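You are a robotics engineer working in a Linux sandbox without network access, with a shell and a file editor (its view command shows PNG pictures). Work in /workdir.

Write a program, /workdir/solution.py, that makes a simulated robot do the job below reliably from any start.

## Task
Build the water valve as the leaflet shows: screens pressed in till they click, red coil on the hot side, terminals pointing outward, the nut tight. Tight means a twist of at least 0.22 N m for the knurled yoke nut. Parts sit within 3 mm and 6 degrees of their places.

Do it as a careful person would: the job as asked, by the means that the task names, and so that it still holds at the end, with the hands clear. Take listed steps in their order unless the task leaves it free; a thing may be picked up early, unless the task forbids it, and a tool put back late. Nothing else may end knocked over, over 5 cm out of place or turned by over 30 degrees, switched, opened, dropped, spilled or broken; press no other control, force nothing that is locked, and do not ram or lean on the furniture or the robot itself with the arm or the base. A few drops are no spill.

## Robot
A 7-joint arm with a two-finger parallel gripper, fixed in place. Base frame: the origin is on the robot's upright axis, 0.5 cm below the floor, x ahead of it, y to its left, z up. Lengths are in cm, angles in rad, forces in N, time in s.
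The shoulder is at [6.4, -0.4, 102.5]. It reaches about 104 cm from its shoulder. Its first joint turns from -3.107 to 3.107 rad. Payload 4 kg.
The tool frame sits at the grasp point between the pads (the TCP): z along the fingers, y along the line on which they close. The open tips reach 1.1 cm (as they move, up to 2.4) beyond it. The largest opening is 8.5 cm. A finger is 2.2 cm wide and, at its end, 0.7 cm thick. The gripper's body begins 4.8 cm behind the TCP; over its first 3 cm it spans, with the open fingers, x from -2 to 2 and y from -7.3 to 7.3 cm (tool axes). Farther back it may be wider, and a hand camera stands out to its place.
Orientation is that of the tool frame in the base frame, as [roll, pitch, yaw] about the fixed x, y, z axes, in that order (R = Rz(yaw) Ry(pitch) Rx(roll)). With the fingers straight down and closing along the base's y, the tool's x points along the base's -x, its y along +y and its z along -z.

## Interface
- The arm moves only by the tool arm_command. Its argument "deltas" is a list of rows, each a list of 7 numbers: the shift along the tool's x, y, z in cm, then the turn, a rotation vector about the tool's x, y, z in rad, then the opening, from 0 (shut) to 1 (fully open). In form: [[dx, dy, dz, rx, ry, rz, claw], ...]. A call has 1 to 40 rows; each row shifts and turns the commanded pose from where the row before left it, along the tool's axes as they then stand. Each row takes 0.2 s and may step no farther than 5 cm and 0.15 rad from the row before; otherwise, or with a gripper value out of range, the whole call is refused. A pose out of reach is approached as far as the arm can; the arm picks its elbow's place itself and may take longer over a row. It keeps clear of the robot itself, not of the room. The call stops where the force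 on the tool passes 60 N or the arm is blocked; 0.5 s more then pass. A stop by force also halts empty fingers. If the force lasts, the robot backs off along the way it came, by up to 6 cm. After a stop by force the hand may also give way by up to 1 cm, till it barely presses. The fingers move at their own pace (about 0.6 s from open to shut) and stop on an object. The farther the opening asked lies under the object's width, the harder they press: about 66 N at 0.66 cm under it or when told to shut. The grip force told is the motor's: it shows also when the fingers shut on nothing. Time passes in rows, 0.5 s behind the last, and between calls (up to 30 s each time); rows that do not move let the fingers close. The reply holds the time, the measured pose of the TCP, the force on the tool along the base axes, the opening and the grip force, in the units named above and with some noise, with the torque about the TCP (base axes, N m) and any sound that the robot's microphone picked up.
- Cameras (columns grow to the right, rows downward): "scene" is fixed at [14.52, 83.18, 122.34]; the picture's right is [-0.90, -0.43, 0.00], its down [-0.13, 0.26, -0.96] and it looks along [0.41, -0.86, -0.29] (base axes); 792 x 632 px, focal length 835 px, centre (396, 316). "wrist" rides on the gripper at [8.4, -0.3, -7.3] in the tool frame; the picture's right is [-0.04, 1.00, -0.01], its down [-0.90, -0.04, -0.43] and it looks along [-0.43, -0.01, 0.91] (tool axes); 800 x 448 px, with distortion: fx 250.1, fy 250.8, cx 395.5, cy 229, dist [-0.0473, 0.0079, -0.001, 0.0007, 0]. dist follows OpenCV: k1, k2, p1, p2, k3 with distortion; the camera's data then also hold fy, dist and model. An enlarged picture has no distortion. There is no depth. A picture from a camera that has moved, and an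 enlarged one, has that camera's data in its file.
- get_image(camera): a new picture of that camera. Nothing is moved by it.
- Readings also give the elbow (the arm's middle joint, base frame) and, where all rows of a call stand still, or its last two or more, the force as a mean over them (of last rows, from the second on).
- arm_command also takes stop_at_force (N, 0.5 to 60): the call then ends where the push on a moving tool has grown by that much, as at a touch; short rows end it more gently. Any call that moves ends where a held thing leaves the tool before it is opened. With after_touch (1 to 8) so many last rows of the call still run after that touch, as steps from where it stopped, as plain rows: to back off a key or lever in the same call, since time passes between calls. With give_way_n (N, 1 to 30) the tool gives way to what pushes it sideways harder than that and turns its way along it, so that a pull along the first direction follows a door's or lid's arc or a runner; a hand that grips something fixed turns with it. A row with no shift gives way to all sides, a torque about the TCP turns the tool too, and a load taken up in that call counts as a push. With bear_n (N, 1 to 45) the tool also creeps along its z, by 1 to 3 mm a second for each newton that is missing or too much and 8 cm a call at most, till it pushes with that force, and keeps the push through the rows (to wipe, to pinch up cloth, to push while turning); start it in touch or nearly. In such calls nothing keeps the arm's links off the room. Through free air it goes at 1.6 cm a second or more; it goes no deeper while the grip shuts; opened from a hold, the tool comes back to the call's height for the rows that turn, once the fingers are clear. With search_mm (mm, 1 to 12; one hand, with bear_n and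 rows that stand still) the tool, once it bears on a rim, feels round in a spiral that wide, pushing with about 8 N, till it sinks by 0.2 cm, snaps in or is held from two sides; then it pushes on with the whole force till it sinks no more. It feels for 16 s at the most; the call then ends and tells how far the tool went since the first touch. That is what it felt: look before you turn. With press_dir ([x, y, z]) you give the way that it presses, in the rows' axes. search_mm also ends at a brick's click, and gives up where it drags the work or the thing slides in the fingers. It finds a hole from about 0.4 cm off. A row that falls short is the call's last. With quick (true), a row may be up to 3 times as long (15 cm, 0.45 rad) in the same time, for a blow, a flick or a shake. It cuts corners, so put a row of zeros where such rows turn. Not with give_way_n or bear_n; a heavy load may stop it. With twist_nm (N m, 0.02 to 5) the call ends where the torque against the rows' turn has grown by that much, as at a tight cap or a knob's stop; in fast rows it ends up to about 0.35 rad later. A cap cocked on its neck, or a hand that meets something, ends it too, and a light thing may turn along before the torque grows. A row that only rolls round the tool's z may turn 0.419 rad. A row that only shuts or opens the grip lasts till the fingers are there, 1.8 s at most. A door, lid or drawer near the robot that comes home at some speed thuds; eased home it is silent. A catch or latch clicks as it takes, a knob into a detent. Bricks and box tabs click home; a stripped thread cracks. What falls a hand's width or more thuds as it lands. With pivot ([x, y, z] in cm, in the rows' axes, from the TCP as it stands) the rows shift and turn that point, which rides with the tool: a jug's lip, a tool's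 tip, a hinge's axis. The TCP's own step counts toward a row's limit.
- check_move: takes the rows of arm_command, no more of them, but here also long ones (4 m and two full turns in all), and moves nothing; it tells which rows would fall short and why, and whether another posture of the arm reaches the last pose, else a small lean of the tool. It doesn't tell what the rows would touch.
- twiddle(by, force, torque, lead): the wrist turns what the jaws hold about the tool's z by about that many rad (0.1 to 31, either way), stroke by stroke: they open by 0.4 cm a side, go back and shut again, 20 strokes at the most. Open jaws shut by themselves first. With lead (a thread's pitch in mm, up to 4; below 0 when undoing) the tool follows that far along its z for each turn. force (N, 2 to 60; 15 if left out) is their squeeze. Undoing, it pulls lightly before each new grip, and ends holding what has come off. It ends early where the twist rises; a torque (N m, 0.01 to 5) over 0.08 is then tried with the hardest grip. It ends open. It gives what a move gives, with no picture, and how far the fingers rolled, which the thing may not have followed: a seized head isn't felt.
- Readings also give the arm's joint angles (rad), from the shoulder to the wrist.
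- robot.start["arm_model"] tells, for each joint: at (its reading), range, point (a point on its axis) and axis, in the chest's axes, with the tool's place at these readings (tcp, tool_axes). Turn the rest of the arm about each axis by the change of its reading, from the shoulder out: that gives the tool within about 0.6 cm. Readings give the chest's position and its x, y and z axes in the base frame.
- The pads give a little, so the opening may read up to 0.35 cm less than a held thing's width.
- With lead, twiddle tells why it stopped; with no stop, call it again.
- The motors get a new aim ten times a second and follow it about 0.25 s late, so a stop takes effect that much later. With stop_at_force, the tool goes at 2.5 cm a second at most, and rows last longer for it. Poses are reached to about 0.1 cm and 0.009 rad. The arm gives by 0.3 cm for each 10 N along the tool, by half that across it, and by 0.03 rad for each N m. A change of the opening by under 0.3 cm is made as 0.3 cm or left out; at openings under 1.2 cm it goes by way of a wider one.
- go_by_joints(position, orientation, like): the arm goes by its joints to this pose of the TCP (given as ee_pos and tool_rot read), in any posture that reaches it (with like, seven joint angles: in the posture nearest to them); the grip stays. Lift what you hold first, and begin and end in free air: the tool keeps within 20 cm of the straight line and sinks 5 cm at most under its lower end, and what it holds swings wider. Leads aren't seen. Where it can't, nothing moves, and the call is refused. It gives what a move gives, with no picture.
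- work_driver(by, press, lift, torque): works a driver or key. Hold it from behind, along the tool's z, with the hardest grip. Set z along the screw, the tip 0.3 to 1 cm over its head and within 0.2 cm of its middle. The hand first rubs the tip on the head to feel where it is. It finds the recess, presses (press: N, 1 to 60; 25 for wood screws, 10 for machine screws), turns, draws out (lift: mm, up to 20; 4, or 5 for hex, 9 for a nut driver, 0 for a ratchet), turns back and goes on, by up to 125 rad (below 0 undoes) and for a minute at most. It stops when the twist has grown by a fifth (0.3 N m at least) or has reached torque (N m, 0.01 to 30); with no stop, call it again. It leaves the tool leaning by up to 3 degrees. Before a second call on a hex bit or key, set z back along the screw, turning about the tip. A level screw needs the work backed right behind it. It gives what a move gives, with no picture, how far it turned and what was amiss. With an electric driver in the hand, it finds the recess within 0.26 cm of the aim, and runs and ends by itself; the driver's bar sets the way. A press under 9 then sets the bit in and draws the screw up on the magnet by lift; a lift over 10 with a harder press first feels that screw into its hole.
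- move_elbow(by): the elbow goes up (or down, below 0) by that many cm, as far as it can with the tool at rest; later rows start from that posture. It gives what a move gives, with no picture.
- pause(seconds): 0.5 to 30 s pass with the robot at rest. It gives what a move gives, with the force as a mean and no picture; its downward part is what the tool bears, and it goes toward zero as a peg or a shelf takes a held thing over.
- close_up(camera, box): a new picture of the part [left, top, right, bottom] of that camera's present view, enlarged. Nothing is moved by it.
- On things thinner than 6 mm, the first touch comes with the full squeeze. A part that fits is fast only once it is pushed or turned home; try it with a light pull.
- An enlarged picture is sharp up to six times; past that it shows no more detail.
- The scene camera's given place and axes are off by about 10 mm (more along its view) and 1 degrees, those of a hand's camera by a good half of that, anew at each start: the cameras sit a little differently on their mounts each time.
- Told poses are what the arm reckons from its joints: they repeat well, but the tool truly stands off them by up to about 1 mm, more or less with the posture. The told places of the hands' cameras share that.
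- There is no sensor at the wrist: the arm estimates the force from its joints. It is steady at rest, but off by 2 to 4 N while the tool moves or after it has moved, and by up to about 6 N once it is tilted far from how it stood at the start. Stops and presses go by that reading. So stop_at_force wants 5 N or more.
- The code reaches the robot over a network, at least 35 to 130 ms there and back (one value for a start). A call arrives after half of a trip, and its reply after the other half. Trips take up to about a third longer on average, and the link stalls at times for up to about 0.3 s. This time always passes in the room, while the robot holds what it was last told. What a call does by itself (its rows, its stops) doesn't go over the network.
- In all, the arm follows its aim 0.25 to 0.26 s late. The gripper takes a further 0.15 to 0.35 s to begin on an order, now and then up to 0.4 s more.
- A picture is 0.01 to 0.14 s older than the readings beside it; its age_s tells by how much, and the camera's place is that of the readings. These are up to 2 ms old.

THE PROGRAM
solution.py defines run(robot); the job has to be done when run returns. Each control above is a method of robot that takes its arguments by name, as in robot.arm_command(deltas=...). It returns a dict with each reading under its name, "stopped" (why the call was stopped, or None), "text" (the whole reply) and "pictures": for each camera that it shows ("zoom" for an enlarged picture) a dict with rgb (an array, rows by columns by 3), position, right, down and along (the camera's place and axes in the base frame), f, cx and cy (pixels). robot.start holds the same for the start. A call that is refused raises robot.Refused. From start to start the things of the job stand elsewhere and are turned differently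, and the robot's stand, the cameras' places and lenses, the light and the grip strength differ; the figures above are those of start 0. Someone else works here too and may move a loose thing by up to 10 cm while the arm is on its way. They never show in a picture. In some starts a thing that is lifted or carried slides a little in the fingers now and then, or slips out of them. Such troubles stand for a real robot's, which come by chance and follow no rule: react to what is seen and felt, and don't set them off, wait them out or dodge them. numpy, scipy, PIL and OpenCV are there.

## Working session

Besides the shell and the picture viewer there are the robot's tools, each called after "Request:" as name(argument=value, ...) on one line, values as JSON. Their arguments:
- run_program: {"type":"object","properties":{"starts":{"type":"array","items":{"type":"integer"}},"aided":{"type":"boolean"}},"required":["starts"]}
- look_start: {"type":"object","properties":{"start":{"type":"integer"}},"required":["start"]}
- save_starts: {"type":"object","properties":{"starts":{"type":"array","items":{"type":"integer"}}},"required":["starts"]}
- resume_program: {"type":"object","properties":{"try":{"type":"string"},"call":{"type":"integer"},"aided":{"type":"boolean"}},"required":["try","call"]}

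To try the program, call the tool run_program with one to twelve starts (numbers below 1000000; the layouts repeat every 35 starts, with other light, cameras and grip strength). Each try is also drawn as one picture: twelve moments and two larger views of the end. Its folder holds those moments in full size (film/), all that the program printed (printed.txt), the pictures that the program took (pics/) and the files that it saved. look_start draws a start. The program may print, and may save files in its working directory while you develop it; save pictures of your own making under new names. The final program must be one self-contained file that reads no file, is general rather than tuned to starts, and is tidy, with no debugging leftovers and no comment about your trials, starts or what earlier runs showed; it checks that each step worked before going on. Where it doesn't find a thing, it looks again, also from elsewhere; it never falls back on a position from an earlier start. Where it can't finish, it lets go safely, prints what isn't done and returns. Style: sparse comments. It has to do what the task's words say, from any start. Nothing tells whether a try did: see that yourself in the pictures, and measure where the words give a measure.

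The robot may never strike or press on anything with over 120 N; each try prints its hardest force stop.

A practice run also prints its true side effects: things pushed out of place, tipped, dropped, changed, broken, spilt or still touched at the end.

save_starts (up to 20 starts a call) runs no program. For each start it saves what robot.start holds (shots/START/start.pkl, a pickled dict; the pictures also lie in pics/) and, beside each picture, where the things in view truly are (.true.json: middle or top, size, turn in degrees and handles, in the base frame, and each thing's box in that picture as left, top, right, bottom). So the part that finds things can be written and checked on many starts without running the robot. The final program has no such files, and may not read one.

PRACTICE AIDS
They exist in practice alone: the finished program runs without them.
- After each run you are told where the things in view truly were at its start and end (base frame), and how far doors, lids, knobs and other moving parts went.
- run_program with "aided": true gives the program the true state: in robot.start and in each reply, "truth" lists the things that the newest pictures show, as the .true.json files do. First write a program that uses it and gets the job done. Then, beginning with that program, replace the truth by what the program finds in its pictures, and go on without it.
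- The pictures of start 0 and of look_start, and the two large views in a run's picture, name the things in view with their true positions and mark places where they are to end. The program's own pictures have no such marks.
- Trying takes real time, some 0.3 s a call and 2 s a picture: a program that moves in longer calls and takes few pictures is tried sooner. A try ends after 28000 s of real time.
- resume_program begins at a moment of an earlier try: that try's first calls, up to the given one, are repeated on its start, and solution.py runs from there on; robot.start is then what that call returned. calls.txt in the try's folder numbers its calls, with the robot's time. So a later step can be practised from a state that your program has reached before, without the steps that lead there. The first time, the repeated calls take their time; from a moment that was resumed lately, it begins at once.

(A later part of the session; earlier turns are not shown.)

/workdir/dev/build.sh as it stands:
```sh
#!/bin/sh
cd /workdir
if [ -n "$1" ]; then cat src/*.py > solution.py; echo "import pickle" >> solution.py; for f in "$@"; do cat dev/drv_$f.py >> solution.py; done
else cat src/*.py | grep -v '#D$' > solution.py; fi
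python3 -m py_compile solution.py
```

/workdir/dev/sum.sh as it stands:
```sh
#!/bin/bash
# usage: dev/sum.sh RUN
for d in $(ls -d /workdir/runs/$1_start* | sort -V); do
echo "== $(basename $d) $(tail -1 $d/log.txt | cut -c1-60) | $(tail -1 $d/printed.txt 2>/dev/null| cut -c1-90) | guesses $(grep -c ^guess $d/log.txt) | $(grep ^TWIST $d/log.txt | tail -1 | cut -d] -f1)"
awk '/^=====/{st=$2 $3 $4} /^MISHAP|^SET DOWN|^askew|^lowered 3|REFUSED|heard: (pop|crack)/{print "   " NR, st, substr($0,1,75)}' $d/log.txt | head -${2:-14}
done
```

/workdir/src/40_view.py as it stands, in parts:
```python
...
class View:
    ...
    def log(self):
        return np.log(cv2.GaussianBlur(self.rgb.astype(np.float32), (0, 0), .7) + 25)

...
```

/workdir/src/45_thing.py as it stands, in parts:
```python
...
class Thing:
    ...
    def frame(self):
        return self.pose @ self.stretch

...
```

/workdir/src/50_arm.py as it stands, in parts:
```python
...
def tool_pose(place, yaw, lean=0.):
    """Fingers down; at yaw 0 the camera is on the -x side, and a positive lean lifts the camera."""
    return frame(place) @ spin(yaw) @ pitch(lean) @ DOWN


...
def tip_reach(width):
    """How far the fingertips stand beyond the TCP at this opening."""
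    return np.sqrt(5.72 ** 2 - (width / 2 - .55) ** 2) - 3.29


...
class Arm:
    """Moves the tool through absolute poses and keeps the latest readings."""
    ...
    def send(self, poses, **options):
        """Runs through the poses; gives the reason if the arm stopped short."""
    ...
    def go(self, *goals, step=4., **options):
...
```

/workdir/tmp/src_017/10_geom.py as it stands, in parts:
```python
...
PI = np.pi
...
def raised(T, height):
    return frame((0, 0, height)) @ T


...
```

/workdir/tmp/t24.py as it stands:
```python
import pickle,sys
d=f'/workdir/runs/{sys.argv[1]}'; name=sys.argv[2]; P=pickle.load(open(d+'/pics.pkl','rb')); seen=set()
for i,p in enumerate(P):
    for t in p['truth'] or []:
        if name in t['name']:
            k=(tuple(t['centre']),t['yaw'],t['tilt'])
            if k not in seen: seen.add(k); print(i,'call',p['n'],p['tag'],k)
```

Request:
run_program(starts=[2100,2105,2106,2110,2113,2114,2118,2120,2124,2126], aided=true)

```text
start 2100: the program ran to its end; ended at 872 s after 453 calls; force stops 0; side effects: none; picture: runs/026_start2100/film.png
truly, at the start (base frame, cm): diaphragm middle [54.8, 17.2, 83.9], turned -107.0 degrees; plunger middle [65.3, 16.4, 84.8], turned -107.0 degrees; plunger guide middle [47.4, 0.9, 85.8], turned 127.0 degrees; red coil middle [45.2, 21.0, 84.3], turned 14.0 degrees; diaphragm middle [73.8, 27.0, 83.9], turned 17.0 degrees; plunger middle [67.4, 12.3, 84.8], turned -13.0 degrees; plunger guide middle [52.9, 38.5, 85.8], turned -124.0 degrees; blue coil middle [45.6, 34.3, 84.3], turned -75.0 degrees; coil yoke middle [57.7, -17.6, 83.6], turned 168.0 degrees; inlet screen middle [57.3, -27.1, 84.1], turned -111.0 degrees; inlet screen middle [48.2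, -25.2, 84.1], turned 40.0 degrees; knurled yoke nut middle [48.1, 13.3, 84.3], turned -58.0 degrees
truly, at the end (base frame, cm): plunger guide middle [63.7, 3.1, 89.0], turned -149.0 degrees; red coil middle [63.8, 3.9, 89.4], turned 85.0 degrees; plunger guide middle [63.1, -3.3, 89.0], turned 96.0 degrees; blue coil middle [63.0, -4.0, 89.4], turned -96.0 degrees; coil yoke middle [63.5, -0.1, 91.2], turned -96.0 degrees; inlet screen middle [57.6, -2.7, 88.4], turned 84.0 degrees; inlet screen middle [58.3, 3.5, 88.4], turned 84.0 degrees; knurled yoke nut middle [63.4, -0.2, 92.1], turned 142.0 degrees; plunger rack middle [66.3, 14.4, 83.8], turned -63.0 degrees

start 2105: the program ran to its end; ended at 942 s after 460 calls; force stops 0; side effects: none; picture: runs/026_start2105/film.png
truly, at the start (base frame, cm): diaphragm middle [46.4, -3.1, 78.1], turned 91.0 degrees; plunger middle [62.9, 22.3, 79.1], turned -27.0 degrees; plunger guide middle [47.4, 7.8, 80.0], turned -31.0 degrees; red coil middle [57.0, -22.4, 78.6], turned 94.0 degrees; diaphragm middle [65.1, -7.6, 78.1], turned 100.0 degrees; plunger middle [63.8, 18.0, 79.1], turned 66.0 degrees; plunger guide middle [76.3, 23.5, 80.0], turned -71.0 degrees; blue coil middle [53.6, 20.2, 78.6], turned 175.0 degrees; coil yoke middle [76.4, -15.2, 77.8], turned -175.0 degrees; inlet screen middle [78.7, 10.8, 78.3], turned -150.0 degrees; inlet screen middle [69.8, -11.7, 78.3], turned -140.0 degrees; knurled yoke nut middle [45.6, 19.7, 78.5], turned 111.0 degrees; spray bottle middle [70.2, -39.4, 90.3], turned 130.0 degrees
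truly, at the end (base frame, cm): plunger guide middle [66.3, 3.8, 83.3], turned -132.0 degrees; red coil middle [65.8, 10.4, 83.7], turned 95.0 degrees; plunger guide middle [65.9, 9.7, 83.3], turned -21.0 degrees; blue coil middle [66.4, 3.1, 83.7], turned -85.0 degrees; coil yoke middle [66.1, 6.7, 85.5], turned -85.0 degrees; inlet screen middle [60.7, 9.3, 82.7], turned 95.0 degrees; inlet screen middle [61.2, 3.4, 82.7], turned 95.0 degrees; knurled yoke nut middle [66.1, 6.8, 86.5], turned 70.0 degrees; plunger rack middle [63.3, 20.2, 78.0], turned -78.0 degrees

start 2106: the program ran to its end; ended at 868 s after 435 calls; force stops 0; side effects: none; picture: runs/026_start2106/film.png
truly, at the start (base frame, cm): diaphragm middle [42.7, -2.5, 74.0], turned 26.0 degrees; plunger middle [46.7, 13.0, 75.0], turned 99.0 degrees; plunger guide middle [74.0, 3.7, 76.0], turned 119.0 degrees; red coil middle [49.9, 1.1, 74.5], turned 40.0 degrees; diaphragm middle [70.6, 8.9, 74.0], turned -102.0 degrees; plunger middle [49.3, 8.7, 75.0], turned -81.0 degrees; plunger guide middle [73.4, 25.2, 76.0], turned 56.0 degrees; blue coil middle [66.1, 28.9, 74.5], turned 99.0 degrees; coil yoke middle [75.5, -11.5, 73.7], turned 50.0 degrees; inlet screen middle [59.8, 6.1, 74.1], turned 10.0 degrees; inlet screen middle [41.0, -25.3, 74.1], turned -117.0 degrees; knurled yoke nut middle [49.1, -21.8, 74.4], turned 34.0 degrees; lid middle [45.4, 30.2, 89.6], turned -172.0 degrees; penetrating oil can middle [45.4, 30.2, 81.8], turned -172.0 degrees; plunger rack middle [48.0, 10.8, 73.8], turned -59.0 degrees
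truly, at the end (base frame, cm): diaphragm middle [64.5, -9.3, 77.1], turned -133.0 degrees; plunger guide middle [65.1, -2.4, 79.4], turned -158.0 degrees; red coil middle [65.3, -1.7, 79.9], turned 84.0 degrees; plunger guide middle [64.4, -9.4, 79.4], turned -55.0 degrees; blue coil middle [64.4, -10.2, 79.9], turned -96.0 degrees; coil yoke middle [64.8, -5.9, 81.8], turned 84.0 degrees; inlet screen middle [59.3, -1.9, 78.8], turned 84.0 degrees; inlet screen middle [58.5, -8.7, 78.8], turned -96.0 degrees; knurled yoke nut middle [64.8, -5.9, 82.8], turned 46.0 degrees; plunger rack middle [48.0, 10.9, 73.8], turned -59.0 degrees; lid middle [45.4, 30.2, 89.6], turned -172.0 degrees; wood stain tin middle [65.1, -28.1, 79.5], turned -115.0 degrees

start 2110: the program ran to its end; ended at 900 s after 424 calls; force stops 0; side effects: none; picture: runs/026_start2110/film.png
truly, at the start (base frame, cm): diaphragm middle [42.2, 9.5, 82.7], turned 128.0 degrees; plunger middle [55.9, 23.5, 83.7], turned -88.0 degrees; plunger guide middle [53.3, 8.7, 84.6], turned -123.0 degrees; red coil middle [71.6, -27.6, 83.2], turned 142.0 degrees; diaphragm middle [47.1, -5.0, 82.7], turned -23.0 degrees; plunger middle [55.3, 19.0, 83.7], turned -118.0 degrees; plunger guide middle [47.6, 0.8, 84.6], turned 2.0 degrees; blue coil middle [58.8, -19.7, 83.2], turned 106.0 degrees; coil yoke middle [73.6, 18.8, 82.5], turned 179.0 degrees; inlet screen middle [53.1, 0.0, 82.9], turned 87.0 degrees; inlet screen middle [65.3, 13.3, 82.9], turned 14.0 degrees; knurled yoke nut middle [68.0, 37.3, 83.1], turned -132.0 degrees; plunger rack middle [55.6, 21.3, 82.6], turned -98.0 degrees
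truly, at the end (base frame, cm): plunger guide middle [69.3, 6.2, 87.9], turned -48.0 degrees; red coil middle [69.3, 7.0, 88.3], turned 91.0 degrees; plunger guide middle [69.4, 0.0, 87.9], turned -88.0 degrees; blue coil middle [69.4, -0.8, 88.3], turned -90.0 degrees; coil yoke middle [69.4, 3.1, 90.2], turned -89.0 degrees; inlet screen middle [63.9, -0.1, 87.3], turned -89.0 degrees; inlet screen middle [63.9, 6.1, 87.3], turned 90.0 degrees; knurled yoke nut middle [69.3, 3.1, 91.1], turned -157.0 degrees; plunger rack middle [55.6, 21.3, 82.6], turned -98.0 degrees

start 2113: the program ran to its end; ended at 983 s after 549 calls; force stops 0; side effects: none; picture: runs/026_start2113/film.png
truly, at the start (base frame, cm): diaphragm middle [56.7, 22.8, 74.6], turned -124.0 degrees; plunger middle [67.7, 20.9, 75.5], turned 40.0 degrees; plunger guide middle [82.4, 17.2, 76.5], turned 144.0 degrees; red coil middle [48.6, -24.2, 75.0], turned 60.0 degrees; diaphragm middle [51.0, 24.7, 74.6], turned 145.0 degrees; plunger middle [66.6, 16.9, 75.5], turned 154.0 degrees; plunger guide middle [73.6, -8.6, 76.5], turned 70.0 degrees; blue coil middle [50.7, -8.4, 75.0], turned 91.0 degrees; coil yoke middle [81.1, -23.3, 74.3], turned 93.0 degrees; inlet screen middle [60.1, -0.9, 74.7], turned 168.0 degrees; inlet screen middle [76.1, 27.1, 74.7], turned -149.0 degrees; knurled yoke nut middle [82.3, 9.8, 75.0], turned 68.0 degrees; plunger rack middle [67.1, 18.9, 74.5], turned -105.0 degrees
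truly, at the end (base frame, cm): plunger guide middle [71.3, 0.4, 79.7], turned 35.0 degrees; red coil middle [71.9, 7.0, 80.2], turned 86.0 degrees; plunger guide middle [71.8, 6.3, 79.7], turned 155.0 degrees; blue coil middle [71.4, -0.2, 80.2], turned -94.0 degrees; coil yoke middle [71.5, 3.4, 82.0], turned -94.0 degrees; inlet screen middle [66.8, 6.6, 79.1], turned -95.0 degrees; inlet screen middle [66.3, 0.9, 79.1], turned 86.0 degrees; knurled yoke nut middle [71.5, 3.4, 82.9], turned -3.0 degrees; plunger rack middle [67.1, 18.9, 74.5], turned -105.0 degrees

start 2114: the program ran to its end; ended at 910 s after 463 calls; force stops 0; side effects: none; picture: runs/026_start2114/film.png
truly, at the start (base frame, cm): diaphragm middle [33.8, 12.0, 75.8], turned -30.0 degrees; plunger middle [42.7, 12.7, 76.9], turned 75.0 degrees; plunger guide middle [46.7, 23.0, 77.9], turned 131.0 degrees; red coil middle [69.0, 8.0, 76.3], turned 151.0 degrees; diaphragm middle [43.5, 35.9, 75.8], turned -38.0 degrees; plunger middle [44.3, 8.7, 76.9], turned -73.0 degrees; plunger guide middle [46.6, -11.8, 77.9], turned 4.0 degrees; blue coil middle [40.8, 3.7, 76.3], turned 100.0 degrees; coil yoke middle [37.7, -6.4, 75.5], turned 164.0 degrees; inlet screen middle [61.3, 18.2, 76.0], turned -125.0 degrees; inlet screen middle [69.2, -4.1, 76.0], turned -52.0 degrees; knurled yoke nut middle [45.5, -23.7, 76.3], turned -43.0 degrees; lid middle [44.6, -45.6, 87.7], turned 27.0 degrees; stain powder tub middle [44.6, -45.6, 81.3], turned 27.0 degrees; plunger rack middle [43.5, 10.7, 75.6], turned -69.0 degrees; wood stain tin middle [66.6, -42.0, 81.0], turned -9.0 degrees
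truly, at the end (base frame, cm): plunger guide middle [59.0, -3.8, 81.5], turned 9.0 degrees; red coil middle [59.3, 2.8, 82.0], turned 88.0 degrees; plunger guide middle [59.2, 2.1, 81.5], turned 107.0 degrees; blue coil middle [59.0, -4.5, 82.0], turned -92.0 degrees; coil yoke middle [59.2, -0.9, 84.1], turned -93.0 degrees; inlet screen middle [53.9, -3.6, 80.8], turned 87.0 degrees; inlet screen middle [54.2, 2.3, 80.8], turned 87.0 degrees; knurled yoke nut middle [59.1, -0.9, 85.1], turned 2.0 degrees; plunger rack middle [43.5, 10.7, 75.6], turned -68.0 degrees

start 2118: the program ran to its end; ended at 994 s after 497 calls; force stops 0; side effects: none; picture: runs/026_start2118/film.png
truly, at the start (base frame, cm): diaphragm middle [50.9, 6.2, 66.9], turned 10.0 degrees; plunger middle [64.8, 25.2, 67.8], turned -129.0 degrees; plunger guide middle [73.7, 38.6, 68.8], turned -59.0 degrees; red coil middle [57.6, -4.9, 67.3], turned -126.0 degrees; diaphragm middle [49.5, 23.3, 66.9], turned -173.0 degrees; plunger middle [65.8, 21.4, 67.8], turned -35.0 degrees; plunger guide middle [50.9, 43.8, 68.8], turned 32.0 degrees; blue coil middle [48.4, 17.2, 67.3], turned 141.0 degrees; coil yoke middle [71.6, -5.5, 66.6], turned 62.0 degrees; inlet screen middle [53.3, 27.8, 67.0], turned 0.0 degrees; inlet screen middle [46.1, 10.4, 67.0], turned 22.0 degrees; knurled yoke nut middle [63.2, 37.2, 67.3], turned 38.0 degrees; oil can middle [73.9, -25.7, 74.8], turned -42.0 degrees
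truly, at the end (base frame, cm): plunger guide middle [66.1, 11.4, 72.0], turned 7.0 degrees; red coil middle [65.9, 12.0, 72.4], turned 96.0 degrees; diaphragm middle [66.6, 6.0, 69.8], turned 94.0 degrees; plunger guide middle [66.6, 6.0, 72.0], turned -97.0 degrees; blue coil middle [66.6, 5.2, 72.5], turned -84.0 degrees; coil yoke middle [66.3, 8.7, 74.3], turned 97.0 degrees; inlet screen middle [62.0, 5.6, 71.4], turned -85.0 degrees; inlet screen middle [61.5, 10.9, 71.4], turned 96.0 degrees; knurled yoke nut middle [66.3, 8.7, 75.2], turned -101.0 degrees; plunger rack middle [65.3, 23.3, 66.7], turned -75.0 degrees

start 2120: the program ran to its end; ended at 1015 s after 566 calls; force stops 0; side effects: none; picture: runs/026_start2120/film.png
truly, at the start (base frame, cm): diaphragm middle [67.4, 23.9, 68.3], turned -108.0 degrees; plunger middle [52.8, 27.3, 69.2], turned -147.0 degrees; plunger guide middle [49.3, 7.3, 70.1], turned -147.0 degrees; red coil middle [62.3, 39.3, 68.7], turned -2.0 degrees; diaphragm middle [41.3, 30.9, 68.3], turned 47.0 degrees; plunger middle [52.9, 22.8, 69.2], turned -53.0 degrees; plunger guide middle [56.8, -12.6, 70.1], turned 175.0 degrees; blue coil middle [45.4, -0.5, 68.7], turned -100.0 degrees; coil yoke middle [45.7, 17.9, 68.0], turned -164.0 degrees; inlet screen middle [64.5, 17.8, 68.4], turned -120.0 degrees; inlet screen middle [45.2, -16.0, 68.4], turned -129.0 degrees; knurled yoke nut middle [42.9, -31.2, 68.7], turned 28.0 degrees; plunger rack middle [52.9, 25.1, 68.1], turned -89.0 degrees
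truly, at the end (base frame, cm): plunger guide middle [63.5, 6.5, 73.3], turned -73.0 degrees; red coil middle [63.6, 7.2, 73.7], turned 89.0 degrees; plunger guide middle [63.3, 0.4, 73.3], turned 100.0 degrees; blue coil middle [63.4, -0.3, 73.7], turned -91.0 degrees; coil yoke middle [63.5, 3.5, 75.5], turned -91.0 degrees; inlet screen middle [58.3, 6.6, 72.7], turned -92.0 degrees; inlet screen middle [58.1, 0.6, 72.7], turned 88.0 degrees; knurled yoke nut middle [63.4, 3.5, 76.4], turned -118.0 degrees; valve leaflet middle [81.0, 1.2, 79.7], turned -95.0 degrees; plunger rack middle [52.9, 25.1, 68.1], turned -89.0 degrees

start 2124: the program ran to its end; ended at 951 s after 464 calls; force stops 0; side effects: none; picture: runs/026_start2124/film.png
truly, at the start (base frame, cm): diaphragm middle [77.6, 26.0, 81.1], turned -98.0 degrees; plunger middle [50.6, 40.7, 82.2], turned -169.0 degrees; plunger guide middle [73.0, 28.5, 83.2], turned 135.0 degrees; red coil middle [49.6, 51.1, 81.6], turned 104.0 degrees; diaphragm middle [65.3, 7.9, 81.1], turned 6.0 degrees; plunger middle [48.0, 37.2, 82.2], turned 109.0 degrees; plunger guide middle [48.7, 18.2, 83.2], turned 35.0 degrees; blue coil middle [52.4, 10.1, 81.6], turned -67.0 degrees; coil yoke middle [74.7, 3.7, 80.8], turned 131.0 degrees; inlet screen middle [45.9, 9.8, 81.3], turned -134.0 degrees; inlet screen middle [62.3, 35.6, 81.3], turned 50.0 degrees; knurled yoke nut middle [63.2, 0.7, 81.6], turned -21.0 degrees; plunger rack middle [49.3, 39.0, 81.0], turned -127.0 degrees
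truly, at the end (base frame, cm): plunger guide middle [66.2, 24.5, 86.8], turned -160.0 degrees; red coil middle [66.2, 25.2, 87.3], turned 95.0 degrees; plunger guide middle [66.7, 18.4, 86.8], turned -79.0 degrees; blue coil middle [66.8, 17.7, 87.3], turned -85.0 degrees; coil yoke middle [66.5, 21.5, 89.3], turned -85.0 degrees; inlet screen middle [61.4, 18.1, 86.1], turned 95.0 degrees; inlet screen middle [60.9, 24.1, 86.1], turned -86.0 degrees; knurled yoke nut middle [66.4, 21.5, 90.3], turned 87.0 degrees; plunger rack middle [49.3, 39.0, 81.0], turned -127.0 degrees

start 2126: the program ran to its end; ended at 2560 s after 1284 calls; force stops 1, the hardest at 60 N; side effects: none; picture: runs/026_start2126/film.png
truly, at the start (base frame, cm): diaphragm middle [70.3, 8.9, 70.3], turned 175.0 degrees; plunger middle [52.6, 21.3, 71.3], turned 167.0 degrees; plunger guide middle [38.6, 24.4, 72.3], turned 113.0 degrees; red coil middle [41.6, 32.8, 70.8], turned 60.0 degrees; diaphragm middle [48.9, 35.1, 70.3], turned -144.0 degrees; plunger middle [49.5, 18.2, 71.3], turned 82.0 degrees; plunger guide middle [46.6, 0.5, 72.3], turned 108.0 degrees; blue coil middle [38.0, -8.0, 70.8], turned -102.0 degrees; coil yoke middle [42.5, 7.7, 70.1], turned -36.0 degrees; inlet screen middle [58.0, 32.6, 70.5], turned -39.0 degrees; inlet screen middle [40.9, -27.0, 70.5], turned 68.0 degrees; knurled yoke nut middle [52.2, -11.8, 70.8], turned 28.0 degrees; plunger rack middle [51.1, 19.7, 70.2], turned -136.0 degrees
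truly, at the end (base frame, cm): plunger guide middle [59.2, -2.4, 75.6], turned -11.0 degrees; red coil middle [59.7, 4.2, 76.0], turned 87.0 degrees; diaphragm middle [59.3, -2.4, 73.3], turned 81.0 degrees; plunger guide middle [59.6, 3.5, 75.6], turned -165.0 degrees; blue coil middle [59.2, -3.2, 76.0], turned -93.0 degrees; coil yoke middle [59.4, 0.5, 77.8], turned 87.0 degrees; inlet screen middle [54.5, 3.8, 74.9], turned 86.0 degrees; inlet screen middle [54.1, -2.2, 74.9], turned 88.0 degrees; knurled yoke nut middle [59.5, 0.5, 78.8], turned 11.0 degrees; plunger rack middle [51.1, 19.7, 70.2], turned -136.0 degrees; wood stain tin middle [59.0, -26.2, 75.1], turned 177.0 degrees; valve leaflet middle [85.5, -1.8, 82.0], turned -95.0 degrees
```

```bash
cd /workdir; dev/sum.sh 026 40
```

```text
== 026_start2100 END real 1074 cpu 66 pics 107 MB 335 |  | guesses 14 | TWIST [0.47 0.32 0.41
== 026_start2105 END real 1054 cpu 75 pics 123 MB 336 |  | guesses 15 | TWIST [0.41 0.55
   141 ('screen',1)None MISHAP the screen is not where it was
== 026_start2106 END real 996 cpu 65 pics 107 MB 338 |  | guesses 14 | TWIST [0.12 0.48 0.42
== 026_start2110 END real 958 cpu 65 pics 109 MB 338 |  | guesses 14 | TWIST [0.43 0.47
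   479 ('nut',0)None SET DOWN nut0:0.00@[54.  36.  83.2] -4.15 [ 0.069  0.069 -0.995] [0.704 0.7
== 026_start2113 END real 1283 cpu 67 pics 108 MB 334 |  | guesses 14 | TWIST [0.29 0.21 0.42 0.35 0.29 0.4 
   497 ('nut',0)None SET DOWN nut0:0.00@[ 64.  -14.   74.9] -3.87 [ 0.072 -0.072 -0.995] [-0.703
== 026_start2114 END real 1113 cpu 70 pics 107 MB 338 |  | guesses 14 | TWIST [0.36 0.3  0.23 0.56
== 026_start2118 END real 1298 cpu 71 pics 108 MB 335 |  | guesses 14 | TWIST [0.41 0.3  0.38 0.22 0.51
== 026_start2120 END real 1293 cpu 71 pics 123 MB 335 |  | guesses 15 | TWIST [0.27 0.32 0.33 0.18 0.51 0.41
   454 ('yoke',0)None MISHAP the yoke is not where it was
== 026_start2124 END real 1132 cpu 70 pics 108 MB 334 |  | guesses 15 | TWIST [0.12 0.38 0.5 
   214 ('diaphragm',1)None SET DOWN diaphragm0:0.00@[50.   0.  81.2] -3.22 [ 0.277 -0.115 -0.954] [ 0.
== 026_start2126 END real 3298 cpu 835 pics 373 MB 337 |  | guesses 320 | TWIST [0.35 0.34 0.2  0.22 0.22 0.16 0.13 0.19 0.19 0.25 0.47 0.45
   205 ('screen',-1)None MISHAP the screen does not seem to sit right
   361 ('screen',-1)None MISHAP the screen was not found
   547 ('screen',-1)None MISHAP the screen was not found
   727 ('screen',-1)None MISHAP the screen was not found
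   901 ('screen',-1)None MISHAP the screen was not found
   1068 ('screen',-1)None MISHAP the screen was not found
```

```bash
cd /workdir && cat tmp/t27.py; python3 tmp/t27.py 026 | cut -c1-250; sed -n 185,215p runs/026_start2126/log.txt | cut -c1-220; python3 tmp/t24.py 026_start2126 "inlet screen"
```

```text
import glob,re,sys
for d in sorted(sum((glob.glob(f'/workdir/runs/{r}_start*') for r in sys.argv[1:]),[])):
    L=open(d+'/log.txt').read().split('\n'); out=[]; on=False
    for i,l in enumerate(L):
        if l.startswith('grasp nut'): on=True; out.append('|')
        if not on: continue
        if l.startswith('lowered'): out.append('low'+re.findall(r'-?[\d.]+',l.split(']')[0])[-1]+('s' if 'stopped' in L[i-1] else '')+' F'+l.split('[')[-1].replace(']','').split()[-1]); z=float(L[i-1].split('] F')[0].split()[-1])
        if ' twiddle ' in l:
            z2=float(l.split('] F')[0].split()[-1]); out.append('tw%.0f dz%.2f'%(float(l.split('rolled: ')[1].split()[0]),z2-z))
        if l.startswith('NUT'): out.append('h%.2f'%float(l.split()[1]))
    if out: print(d[14:],*out[:14])
026_start2100 | low0.108s F-0.9 tw13 dz-0.36 h0.29 tw17 dz-0.58 h0.07 tw0 dz-0.58 h0.04
026_start2105 | low-0.032 F3.9 tw13 dz-0.20 h0.43 tw17 dz-0.31 h0.10 tw4 dz-0.65 h0.11
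026_start2106 | low-0.038 F6.8 tw13 dz-0.24 h0.42 tw17 dz-0.45 h0.17 tw5 dz-0.46 h0.05
026_start2110 | | low0.126 F7.6 tw13 dz-0.19 h0.53 tw17 dz-0.30 h0.26 tw10 dz-0.76 h0.06
026_start2113 | | low-0.118 F4.1 tw13 dz-0.30 h0.34 tw16 dz-0.49 h0.05
026_start2114 | low0.098s F0.2 tw14 dz-0.55 h0.40 tw17 dz-0.90 h0.08 tw2 dz-0.96 h0.04
026_start2118 | low-0.117s F2. tw13 dz-0.27 h0.35 tw17 dz-0.50 h0.10 tw5 dz-0.61 h0.04
026_start2120 | low-0.051s F1.5 tw14 dz-0.27 h0.28 tw17 dz-0.74 h0.02 tw0 dz-0.65 h0.03
026_start2124 | low-0.013 F4.1 tw13 dz-0.31 h0.43 tw17 dz-0.57 h0.11 tw9 dz-0.71 h0.05
026_start2126 | low0.089s F3.5 tw13 dz-0.32 h0.46 tw17 dz-0.61 h0.19 tw10 dz-0.80 h0.06
# 146 PIC 62 close_up screen
in hand 0.93 [0.008 0.002 0.009] [-0.     0.002 -0.   ]
well held? -0.14 -0.15
# 147 arm_com 5 {'stop_at_force': 8} 238.0 [54.17, -2.18, 78.83] F [-0.3, 0.4, 1.8] Tz 0.19 w 0.29 37.2 q7 -1.016 el 131
# 148 arm_com 2  239.0 [54.17, -2.17, 78.84] F [-0.3, 0.5, 1.8] Tz 0.18 w 0.29 37.6 q7 -1.016 el 131
# 149 arm_com 2  240.0 [54.17, -2.06, 78.73] F [0.6, -0.5, 3.4] Tz 0.2 w 0.29 37.6 q7 -1.018 el 131
# 150 arm_com 2  241.0 [54.09, -2.19, 78.73] F [0.9, 0.4, 0.9] Tz 0.15 w 0.29 37.4 q7 -1.014 el 131
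# 151 arm_com 2  242.0 [54.09, -2.19, 78.85] F [-0.9, 0.3, 1.0] Tz 0.16 w 0.29 37.8 q7 -1.016 el 131
# 152 arm_com 13 {'stop_at_force': 7} 245.0 [54.12, -2.16, 77.73] F [0.0, 0.0, 3.4] Tz 0.2 w 0.29 37.6 q7 -0.993 el 130 stopped in row 12: the force on the tool changed by as much as was asked; the commanded pose now lie
lowered 0 [-0.014 -0.022  0.102] [0.  0.  3.4]
# 153 arm_com 6 {'bear_n': 15, 'press_dir': [-0.0049999791666928296, -0.001592633008366964, 0.9999862317694346]} 246.8 [54.2, -2.15, 77.71] F [-3.0, 0.4, 14.7] Tz 0.2 w 0.29 37.8 q7 -0.991 el 130
# 154 arm_com 6 {'bear_n': 25, 'press_dir': [-0.003999989333341914, -0.0005926488138773805, 0.9999918243929381]} 248.6 [54.2, -2.16, 77.7] F [-5.2, 1.3, 24.2] Tz 0.15 w 0.29 37.5 q7 -0.986 el 130
# 155 arm_com 6 {'bear_n': 35, 'press_dir': [2.3722343533982837e-16, 0.004592637444744768, 0.9999894537850392]} 250.3 [54.2, -2.19, 77.48] F [-8.5, 1.5, 34.5] Tz 0.08 w 0.29 37.1 q7 -0.983 el 130
# 156 arm_com 6 {'bear_n': 45, 'press_dir': [2.3722343533982837e-16, 0.004592637444744768, 0.9999894537850392]} 252.1 [54.17, -2.18, 77.14] F [-10.5, 1.6, 43.6] Tz 0.11 w 0.29 37.8 q7 -0.981 el 130
# 157 arm_com 4  253.5 [54.17, -2.18, 77.14] F [-11.5, 1.7, 48.9] Tz 0.12 w 0.29 38.3 q7 -0.979 el 130
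# 158 arm_com 7  255.5 [54.17, -2.14, 77.21] F [0.6, -0.1, 3.7] Tz 0.06 w 0.29 37.9 q7 -0.997 el 130
# 159 arm_com 2  257.3 [54.17, -2.14, 77.21] F [0.4, 0.2, 0.3] Tz 0.07 w 1.48 0.0 q7 -0.998 el 130
# 160 arm_com 6  259.1 [54.03, -2.1, 81.58] F [-0.9, -0.1, 3.3] Tz 0.12 w 1.48 0.0 q7 -1.047 el 132
# 161 PIC 63 close_up screen
seated? ('screen', -1) 0.94 [0.017 0.022 0.011]
MISHAP the screen does not seem to sit right
===== ('screen', -1) the screen does not seem to sit right
# 162 arm_com 3  260.4 [54.03, -2.1, 81.56] F [-0.9, 0.1, 3.3] Tz 0.12 w 1.48 0.1 q7 -1.047 el 132
# 163 arm_com 2  261.7 [54.03, -2.1, 81.56] F [-0.8, 0.0, 3.3] Tz 0.11 w 2.48 0.0 q7 -1.047 el 132
# 164 arm_com 6  263.5 [54.15, -2.04, 86.08] F [-0.4, 0.2, 0.8] Tz 0.11 w 2.48 0.1 q7 -1.1 el 134
# 165 arm_com 4  264.9 [54.06, -2.18, 85.84] F [-0.2, -1.1, 1.0] Tz 0.04 w 5.47 0.0 q7 -0.812 el 135
# 166 PIC 64 close_up screen
# 167 arm_com 11  267.9 [54.07, -2.14, 85.81] F [0.2, -0.7, -0.3] Tz 0.09 w 5.47 0.0 q7 -1.911 el 132
# 168 PIC 65 close_up screen
seated? ('screen', -1) 0.87 [-0.008 -0.003  0.021]
# 169 arm_com 31  274.9 [54.39, -2.12, 82.52] F [0.6, 0.4, 1.4] Tz 0.11 w 0.0 31.5 q7 1.494 el 136
0 call 3  ((58.0, 32.6, 70.5), -39.0, 0)
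0 call 3  ((40.9, -27.0, 70.5), 68.0, 0)
60 call 136 screen ((54.5, 3.8, 74.9), 86.0, 0)
62 call 146 screen ((54.0, -2.0, 77.7), 87.0, 0)
63 call 161 screen ((54.1, -2.2, 75.0), 87.0, 0)
111 call 278 screen ((54.1, -2.2, 75.0), 88.0, 0)
164 call 394 screen ((54.2, -2.2, 75.0), 87.0, 0)
261 call 609 screen ((54.1, -2.1, 75.0), 88.0, 0)
307 call 712 diaphragm ((54.1, -2.2, 74.9), 88.0, 0)
```

```bash
cd /workdir && sed -n 140,172p runs/026_start2126/log.txt | grep "bear\|lowered" | sed "s/'press_dir': \[[^]]*\]//" | cut -c1-200; awk 'NR>=215' runs/026_start2126/log.txt | grep -A3 -B1 "bear_n\|passed its" | sed "s/'press_dir': \[[^]]*\]//" | cut -c1-210 | head -70; python3 - <<'E'
import glob,re
from collections import Counter
c=Counter()
for f in sorted(glob.glob('/workdir/runs/0[12]*_start*/log.txt')):
    r=[]
    for l in open(f):
        if 'heard' in l and 'snap' in l:
            m=re.search(r"bear_n': (\d+)",l); r.append(m.group(1) if m else 'plain')
    if r: print(f.split('/')[3][4:], *r, end=' | ')
E
```

```text
lowered 0 [ 0.025 -0.045  0.096] [0.1 0.1 1.4]
# 128 arm_com 6 {'bear_n': 15, } 196.5 [54.52, 3.82, 77.59] F [-2.0, -0.8, 13.9] Tz 0.09 w 0.29 38.0 q7 1.389 el 133
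# 129 arm_com 6 {'bear_n': 25, } 198.3 [54.53, 3.8, 77.57] F [-5.5, -1.1, 25.4] Tz 0.11 w 0.29 37.5 q7 1.389 el 133
# 130 arm_com 6 {'bear_n': 35, } 200.1 [54.49, 3.8, 77.31] F [-7.6, -1.8, 33.2] Tz 0.1 w 0.29 37.6 q7 1.389 el 133 heard: snap
# 171 arm_com 22 {'stop_at_force': 7} 280.9 [54.49, -2.12, 78.4] F [-0.7, -0.5, 7.2] Tz 0.14 w 0.0 31.8 q7 1.482 el 134
# 172 arm_com 6 {'bear_n': 15, } 282.6 [54.51, -2.12, 78.37] F [-2.0, -0.2, 14.8] Tz 0.12 w 0.0 32.5 q7 1.482 el 134
# 173 arm_com 6 {'bear_n': 25, } 284.4 [54.67, -2.13, 78.33] F [-3.3, -0.1, 24.9] Tz 0.13 w 0.0 31.7 q7 1.48 el 133
# 174 arm_com 6 {'bear_n': 35, } 286.2 [54.68, -2.12, 78.32] F [-7.0, 0.0, 35.3] Tz 0.14 w 0.0 32.3 q7 1.48 el 133
# 175 arm_com 6 {'bear_n': 45, } 288.0 [54.67, -2.12, 78.31] F [-8.3, -0.7, 44.2] Tz 0.14 w 0.0 31.7 q7 1.477 el 133
# 176 arm_com 4  289.4 [54.67, -2.11, 78.31] F [-10.0, -0.7, 49.7] Tz 0.13 w 0.0 31.8 q7 1.475 el 133
# 177 arm_com 6  291.2 [54.52, -2.11, 78.35] F [-1.6, 0.7, 17.9] Tz 0.14 w 0.0 32.1 q7 1.478 el 133
# 178 arm_com 6  292.9 [54.32, -2.08, 82.08] F [-2.5, -0.1, -0.6] Tz 0.06 w 0.0 32.1 q7 1.484 el 135
--
# 269 arm_com 22 {'stop_at_force': 7} 522.6 [54.52, -2.11, 78.41] F [-1.8, 0.0, 4.4] Tz 0.1 w 0.0 32.1 q7 1.419 el 133
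# 270 arm_com 6 {'bear_n': 15, } 524.4 [54.55, -2.12, 78.36] F [-3.8, 0.5, 14.6] Tz 0.07 w 0.0 31.4 q7 1.419 el 133
# 271 arm_com 6 {'bear_n': 25, } 526.2 [54.71, -2.07, 78.3] F [-5.2, -0.7, 25.0] Tz 0.06 w 0.0 31.0 q7 1.414 el 133
# 272 arm_com 6 {'bear_n': 35, } 528.0 [54.72, -2.07, 78.29] F [-8.6, -0.2, 34.8] Tz 0.06 w 0.0 31.8 q7 1.414 el 133
# 273 arm_com 6 {'bear_n': 45, } 529.8 [54.71, -2.07, 78.28] F [-10.6, 0.0, 44.6] Tz 0.06 w 0.0 31.6 q7 1.412 el 133
# 274 arm_com 4  531.1 [54.72, -2.07, 78.27] F [-12.4, 0.0, 49.7] Tz 0.06 w 0.0 32.3 q7 1.412 el 133
# 275 arm_com 6  532.9 [54.53, -2.1, 78.36] F [-2.3, 1.3, 16.7] Tz 0.04 w 0.0 31.9 q7 1.417 el 133
# 276 arm_com 6  534.7 [54.3, -2.1, 81.99] F [0.0, -0.6, -2.3] Tz 0.13 w 0.0 31.9 q7 1.426 el 135
--
# 385 arm_com 23 {'stop_at_force': 7} 821.2 [54.51, -2.14, 78.42] F [-1.0, -0.6, 5.8] Tz 0.17 w 0.0 33.8 q7 1.676 el 133
# 386 arm_com 6 {'bear_n': 15, } 823.0 [54.54, -2.13, 78.37] F [-2.9, -0.1, 14.2] Tz 0.18 w 0.0 34.1 q7 1.676 el 133
# 387 arm_com 6 {'bear_n': 25, } 824.7 [54.69, -2.13, 78.32] F [-4.2, -0.1, 24.3] Tz 0.18 w 0.0 33.5 q7 1.676 el 133
# 388 arm_com 6 {'bear_n': 35, } 826.5 [54.7, -2.13, 78.31] F [-8.1, 0.3, 34.8] Tz 0.17 w 0.0 34.1 q7 1.674 el 133
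# 389 arm_com 6 {'bear_n': 45, } 828.3 [54.7, -2.13, 78.3] F [-10.8, -0.7, 44.1] Tz 0.17 w 0.0 33.9 q7 1.672 el 133
# 390 arm_com 4  829.7 [54.7, -2.12, 78.29] F [-12.7, -0.8, 49.8] Tz 0.18 w 0.0 33.7 q7 1.67 el 133
# 391 arm_com 6  831.4 [54.51, -2.11, 78.35] F [-1.7, -1.0, 18.5] Tz 0.12 w 0.0 33.8 q7 1.672 el 133
# 392 arm_com 6  833.2 [54.32, -2.1, 81.97] F [0.2, 0.4, 1.2] Tz 0.06 w 0.0 33.6 q7 1.658 el 135
--
# 492 arm_com 23 {'stop_at_force': 7} 1088.2 [54.51, -2.09, 78.42] F [0.8, -1.9, 5.4] Tz 0.04 w 0.0 32.7 q7 0.963 el 130
# 493 arm_com 6 {'bear_n': 15, } 1090.0 [54.54, -2.07, 78.38] F [-1.8, -1.7, 15.2] Tz 0.04 w 0.0 32.9 q7 0.963 el 130
# 494 arm_com 6 {'bear_n': 25, } 1091.8 [54.68, -2.09, 78.32] F [-2.7, -2.5, 24.9] Tz 0.02 w 0.0 33.5 q7 0.96 el 130
# 495 arm_com 6 {'bear_n': 35, } 1093.5 [54.68, -2.09, 78.31] F [-5.7, -2.2, 35.3] Tz 0.03 w 0.0 33.2 q7 0.96 el 130
# 496 arm_com 6 {'bear_n': 45, } 1095.3 [54.68, -2.08, 78.3] F [-8.6, -2.3, 45.1] Tz 0.02 w 0.0 32.6 q7 0.958 el 130
# 497 arm_com 4  1096.7 [54.68, -2.08, 78.29] F [-10.3, -2.4, 51.0] Tz 0.01 w 0.0 33.5 q7 0.958 el 130
# 498 arm_com 6  1098.5 [54.5, -2.06, 78.37] F [-2.0, -1.9, 17.9] Tz 0.11 w 0.0 33.2 q7 0.967 el 130
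# 499 arm_com 6  1100.2 [54.37, -2.06, 81.99] F [1.1, -0.2, -0.3] Tz 0.04 w 0.0 33.1 q7 1.012 el 131
--
# 600 arm_com 23 {'stop_at_force': 7} 1333.5 [54.5, -2.14, 78.4] F [-0.2, -0.9, 7.6] Tz 0.09 w 0.0 34.4 q7 1.323 el 133
# 601 arm_com 6 {'bear_n': 15, } 1335.3 [54.57, -2.11, 78.37] F [-1.7, -0.5, 14.4] Tz 0.09 w 0.0 34.9 q7 1.321 el 133
# 602 arm_com 6 {'bear_n': 25, } 1337.3 [54.67, -2.09, 78.3] F [-2.4, -0.4, 24.7] Tz 0.1 w 0.0 34.4 q7 1.318 el 133
# 603 arm_com 6 {'bear_n': 35, } 1339.1 [54.73, -2.11, 78.31] F [-4.7, -0.6, 34.6] Tz 0.08 w 0.0 34.7 q7 1.316 el 133
# 604 arm_com 6 {'bear_n': 45, } 1340.9 [54.73, -2.11, 78.29] F [-7.6, -0.5, 44.3] Tz 0.08 w 0.0 34.4 q7 1.316 el 133
# 605 arm_com 4  1342.2 [54.73, -2.11, 78.29] F [-9.6, -0.5, 51.2] Tz 0.08 w 0.0 34.8 q7 1.314 el 133
# 606 arm_com 6  1344.0 [54.5, -2.13, 78.34] F [2.0, 0.2, 18.1] Tz 0.06 w 0.0 34.6 q7 1.323 el 133
# 607 arm_com 6  1345.8 [54.26, -2.16, 81.99] F [-0.2, -0.5, 1.1] Tz 0.04 w 0.0 34.6 q7 1.342 el 135
--
# 704 arm_com 22 {'stop_at_force': 7} 1574.1 [54.56, -2.34, 78.4] F [1.5, -0.8, 5.1] Tz 0.16 w 0.0 35.0 q7 1.541 el 133
# 705 arm_com 6 {'bear_n': 15, } 1575.9 [54.59, -2.35, 78.34] F [-1.6, -0.2, 14.8] Tz 0.15 w 0.0 34.4 q7 1.541 el 133
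# 706 arm_com 6 {'bear_n': 25, } 1577.7 [54.73, -2.33, 78.27] F [-2.4, -1.3, 23.7] Tz 0.15 w 0.0 34.1 q7 1.539 el 133
# 707 arm_com 6 {'bear_n': 35, } 1579.4 [54.74, -2.33, 78.25] F [-6.6, -1.2, 35.6] Tz 0.15 w 0.0 35.1 q7 1.539 el 133
# 708 arm_com 6 {'bear_n': 45, } 1580.9 [55.22, -2.33, 77.8] F [0.6, -1.1, 4.5] Tz 0.25 w 0.97 0.1 q7 1.539 el 133 heard: snap stops so far: 1, the hardest at 60 N stopped in row 5: the force on the tool passed
# 709 arm_com 7  1582.9 [54.31, -2.42, 79.76] F [1.8, 0.0, 1.2] Tz 0.1 w 0.0 0.2 q7 1.538 el 134 stops so far: 1, the hardest at 60 N
# 710 arm_com 6  1584.7 [54.28, -2.35, 84.29] F [-0.1, 0.3, -0.9] Tz 0.03 w 0.0 0.0 q7 1.538 el 136 stops so far: 1, the hardest at 60 N
===== ('diaphragm', 1) None
--
lowered 0 [-0.009 -0.043  0.089] [2.4 0.6 3.5]
# 949 arm_com 38 {'bear_n': 6} 2022.5 [59.44, 0.49, 81.99] F [-1.4, -1.5, 6.1] Tz 0.14 w 2.66 39.0 q7 -1.911 el 124 stops so far: 1, the hardest at 60 N
# 950 twiddle 0 {'by': 25, 'force': 20, 'torque': 0.5, 'lead': 1.25} 2082.0 [59.41, 0.52, 81.77] F [0.7, -2.0, 2.7] Tz 0.04 w 4.07 0.1 q7 -2.887 el 128 stops so far: 1, the hardest at 60 N fingers rolled: 13.43
# 951 PIC 369 close_up nut
seated? ('nut', 0) 0.34 [-0.004 -0.02   0.012]
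start0 45 45 | start30 45 45 | start8 45 45 | start1 25 15 | start10 plain plain | start7 25 9 | start9 25 35 | start0 45 45 | start1 25 15 | start2 15 plain | start3 45 45 | start4 plain 15 | start5 45 45 | start6 25 15 | start7 35 9 | start8 45 45 | start9 25 45 | start15 45 45 | start16 35 15 | start19 45 45 | start20 plain plain | start26 15 25 | start27 25 15 | start28 plain plain | start29 35 25 | start34 45 35 | start10 plain 15 | start11 15 15 | start12 plain plain | start13 plain 15 | start17 35 | start18 25 25 | start21 25 25 | start22 15 15 | start23 35 35 | start39 25 45 | start17 35 35 | start24 45 45 | start25 9 plain | start31 25 25 | start32 25 25 | start33 35 15 | start35 35 25 | start36 15 15 | start38 15 15 | start14 25 15 | start19 45 35 | start20 15 plain | start25 plain plain | start26 15 25 | start27 25 25 | start29 35 25 | start31 25 25 | start35 35 25 | start37 15 15 | start1052 9 15 | start1054 15 plain | start1057 25 25 | start1058 45 35 | start1062 25 15 | start1066 15 15 | start1072 15 25 | start1078 15 plain | start1079 plain 9 | start1084 45 45 | start2100 15 15 | start2105 15 25 | start2106 15 25 | start2110 15 15 | start2113 25 15 | start2114 15 15 | start2118 plain plain | start2120 9 plain | start2124 25 35 | start2126 35 45 | 
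```

```bash
cd /workdir && python3 - <<'E'
import glob,re,numpy as np
for f in sorted(glob.glob('/workdir/runs/0[12]*_start*/log.txt')):
    if int(f.split('/')[3][:3])<14: continue
    seqs=[]; cur=None
    for l in open(f):
        if l.startswith('====='): scr='screen' in l; cur=None
        if l.startswith('lowered') and scr: low=float(re.findall(r'-?[\d.]+',l.split(']')[0])[-1])
        m=re.search(r"bear_n': (15|25|35|45),",l)
        if m:
            p=eval(re.search(r"(\[[^\]]*\]) F",l).group(1)); F=eval(re.search(r"F (\[[^\]]*\])",l).group(1)); g=float(re.search(r" w [\d.]+ ([\d.]+)",l).group(1))
            o=np.array([p[0]-6.2,p[1]]); o/=np.linalg.norm(o)
            if m.group(1)=='15': cur=[]; seqs.append(cur); z0=p[2]; cur.append('r%d g%d low%.2f'%(np.hypot(p[0]-6.2,p[1]),g,low))
            cur.append('%d/%d/%.2f%s'%(F[2],o@F[:2],p[2]-z0,'*'*('snap' in l)))
    for s in seqs:
        if len(s)>3: print(f.split('/')[3], *s)
E
```

```text
014_start0 r52 g60 low0.08 13/-1/0.00 24/-2/-0.01 35/-5/-0.02 45/-9/-0.14*
014_start0 r51 g60 low0.12 14/-5/0.00 24/-8/-0.01 34/-11/-0.02 45/-15/-0.11*
014_start3 r50 g31 low0.15 14/-2/0.00 25/-5/0.01 33/-7/0.00 45/-12/-0.22*
014_start3 r50 g32 low0.15 14/-3/0.00 24/-6/-0.01 35/-9/-0.02 44/-11/-0.16*
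014_start5 r55 g80 low-0.10 14/-2/0.00 25/-6/-0.01 35/-8/-0.02 46/-13/-0.11*
014_start5 r55 g79 low0.17 15/-4/0.00 25/-6/0.00 34/-10/-0.01 45/-13/-0.10*
014_start7 r44 g27 low0.17 15/-2/0.00 25/-5/-0.02 34/-9/-0.10*
014_start8 r53 g46 low0.20 15/-1/0.00 25/-4/-0.01 35/-7/-0.02 45/-12/-0.20*
014_start8 r52 g46 low0.20 15/-2/0.00 24/-5/-0.01 36/-9/-0.06 44/-12/-0.27*
014_start9 r57 g88 low0.13 14/-6/0.00 25/-8/-0.01 34/-11/-0.01 45/-17/-0.10*
015_start15 r63 g58 low0.13 14/-2/0.00 25/-7/-0.01 35/-12/-0.02 45/-17/-0.12*
015_start15 r63 g57 low0.16 14/-4/0.00 25/-8/0.00 35/-12/-0.03 46/-19/-0.10*
015_start16 r51 g26 low0.09 15/-4/0.00 25/-7/-0.01 35/-11/-0.10*
015_start19 r56 g69 low0.18 14/-4/0.00 27/-9/-0.01 34/-10/-0.02 46/-18/-0.14*
015_start19 r55 g69 low0.19 15/-5/0.00 25/-7/-0.01 35/-11/-0.03 44/-16/-0.14*
015_start29 r58 g62 low0.19 15/-4/0.00 26/-8/-0.01 35/-11/-0.14*
015_start34 r63 g47 low0.12 15/-4/0.00 25/-8/-0.01 35/-11/-0.09 43/-15/-0.51*
015_start34 r62 g47 low0.13 15/-6/0.00 24/-10/-0.02 34/-16/-0.25*
016_start13 r60 g30 low0.15 15/-5/0.00 25/-10/-0.03 34/-14/-0.10 45/-18/-0.12
016_start17 r60 g59 low0.12 15/0/0.00 25/-3/-0.03 35/-7/-0.14*
016_start23 r49 g56 low0.14 14/-2/0.00 23/-5/-0.01 34/-10/-0.12*
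016_start23 r46 g57 low0.13 14/-4/0.00 24/-7/-0.02 34/-10/-0.12*
016_start39 r63 g28 low0.12 15/-2/0.00 24/-6/-0.01 35/-11/-0.02 45/-18/-0.13*
017_start17 r60 g69 low0.14 14/-1/0.00 24/-4/-0.01 34/-7/-0.11*
017_start17 r60 g69 low0.06 15/-3/0.00 25/-6/-0.01 35/-9/-0.08*
017_start24 r59 g73 low0.11 15/-2/0.00 25/-5/-0.01 34/-8/-0.02 44/-12/-0.12*
017_start24 r58 g73 low0.09 14/0/0.00 25/-4/0.00 35/-7/-0.01 44/-11/-0.11*
017_start33 r55 g73 low0.18 14/-4/0.00 26/-7/-0.01 36/-12/-0.08*
017_start35 r52 g89 low0.16 14/-3/0.00 24/-7/-0.01 34/-11/-0.12*
018_start19 r56 g69 low0.18 14/-4/0.00 24/-7/0.00 33/-11/-0.01 44/-15/-0.13*
018_start19 r55 g69 low0.19 14/-6/0.00 24/-9/-0.01 34/-14/-0.11*
018_start29 r58 g63 low0.19 15/-4/0.00 24/-8/-0.03 35/-11/-0.12*
018_start35 r52 g89 low0.12 15/-3/0.00 25/-6/-0.01 34/-9/-0.14*
019_start1058 r53 g80 low0.10 15/-2/0.00 24/-6/0.00 34/-9/-0.02 45/-13/-0.08*
019_start1058 r52 g81 low0.14 14/-2/0.00 24/-6/-0.02 35/-11/-0.11*
019_start1084 r63 g41 low0.17 15/-6/0.00 25/-10/-0.01 35/-14/-0.02 45/-18/-0.11*
019_start1084 r62 g41 low0.13 15/-2/0.00 25/-6/-0.01 34/-8/-0.02 45/-15/-0.13*
026_start2124 r58 g42 low0.12 13/-3/0.00 24/-7/-0.01 35/-10/-0.14*
026_start2126 r48 g38 low0.10 13/-2/0.00 25/-5/-0.02 33/-7/-0.28*
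026_start2126 r48 g37 low0.10 14/-3/0.00 24/-5/-0.01 34/-8/-0.23 43/-10/-0.57
026_start2126 r48 g32 low0.10 14/-1/0.00 24/-3/-0.04 35/-6/-0.05 44/-8/-0.06
026_start2126 r48 g31 low0.10 14/-3/0.00 25/-5/-0.06 34/-8/-0.07 44/-10/-0.08
026_start2126 r48 g34 low0.10 14/-2/0.00 24/-4/-0.05 34/-8/-0.06 44/-10/-0.07
026_start2126 r48 g32 low0.10 15/-1/0.00 24/-2/-0.06 35/-5/-0.07 45/-8/-0.08
026_start2126 r48 g34 low0.10 14/-1/0.00 24/-2/-0.07 34/-4/-0.06 44/-7/-0.08
026_start2126 r48 g34 low0.10 14/-1/0.00 23/-2/-0.07 35/-6/-0.09 4/0/-0.54*
```

```bash
cd /workdir; cat > dev/drv_press.py <<'E'
MODE = 'cross'; K = 0.
def run(robot):
    robot.start.setdefault('arm_model', {'point': [[6.0, 0.0, -12.84], [6.18, -0.51, 0.0], [14.59, 1.82, 19.15], [22.41, 5.25, 38.39], [37.74, 18.58, 33.7], [45.72, 25.12, 31.27], [45.71, 25.14, 14.52]], 'tcp': [45.72, 25.15, 0.32]})
    arm = Arm(robot)
    top = np.array([54.15, -2.16, 76.0])
    T = tool_pose(top, -PI) @ frame((0, 0, -tip_reach(0))) if MODE == 'cross' else tool_pose(top, -PI / 2) @ frame((0, .33, -tip_reach(0)))
    arm.opening = 0.
    arm.go(raised(T, 7)); arm.go(raised(T, 2))
    arm.go(raised(T, -.2), step=.2, stop_at_force=7)
    print('touch', np.round(arm.pose[:3, 3] - T[:3, 3], 2), arm.force)
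    for force in (15, 20, 25, 30, 35, 40, 45):
        arm.send([arm.aim] * 6, bear_n=force, press_dir=(-arm.aim[2, :3]).tolist())
        print(force, np.round(arm.pose[:3, 3] - T[:3, 3], 2), arm.force, arm.sounds)
        if 'snap' in arm.sounds: break
        if K:
            arm.send([frame(K * arm.force * (1, 1, 0)) @ arm.aim] * 2)
            print('   comp', np.round(arm.pose[:3, 3] - T[:3, 3], 2), arm.force, arm.sounds)
            if 'snap' in arm.sounds: break
    for i in range(6):
        if 'snap' in arm.sounds: break
        s = arm.send([raised(arm.aim, -.2)] * 2)
        print('more', np.round(arm.pose[:3, 3] - T[:3, 3], 2), arm.force, arm.sounds, s)
        if s: break
E
dev/build.sh press
```

```text
(no output)
```

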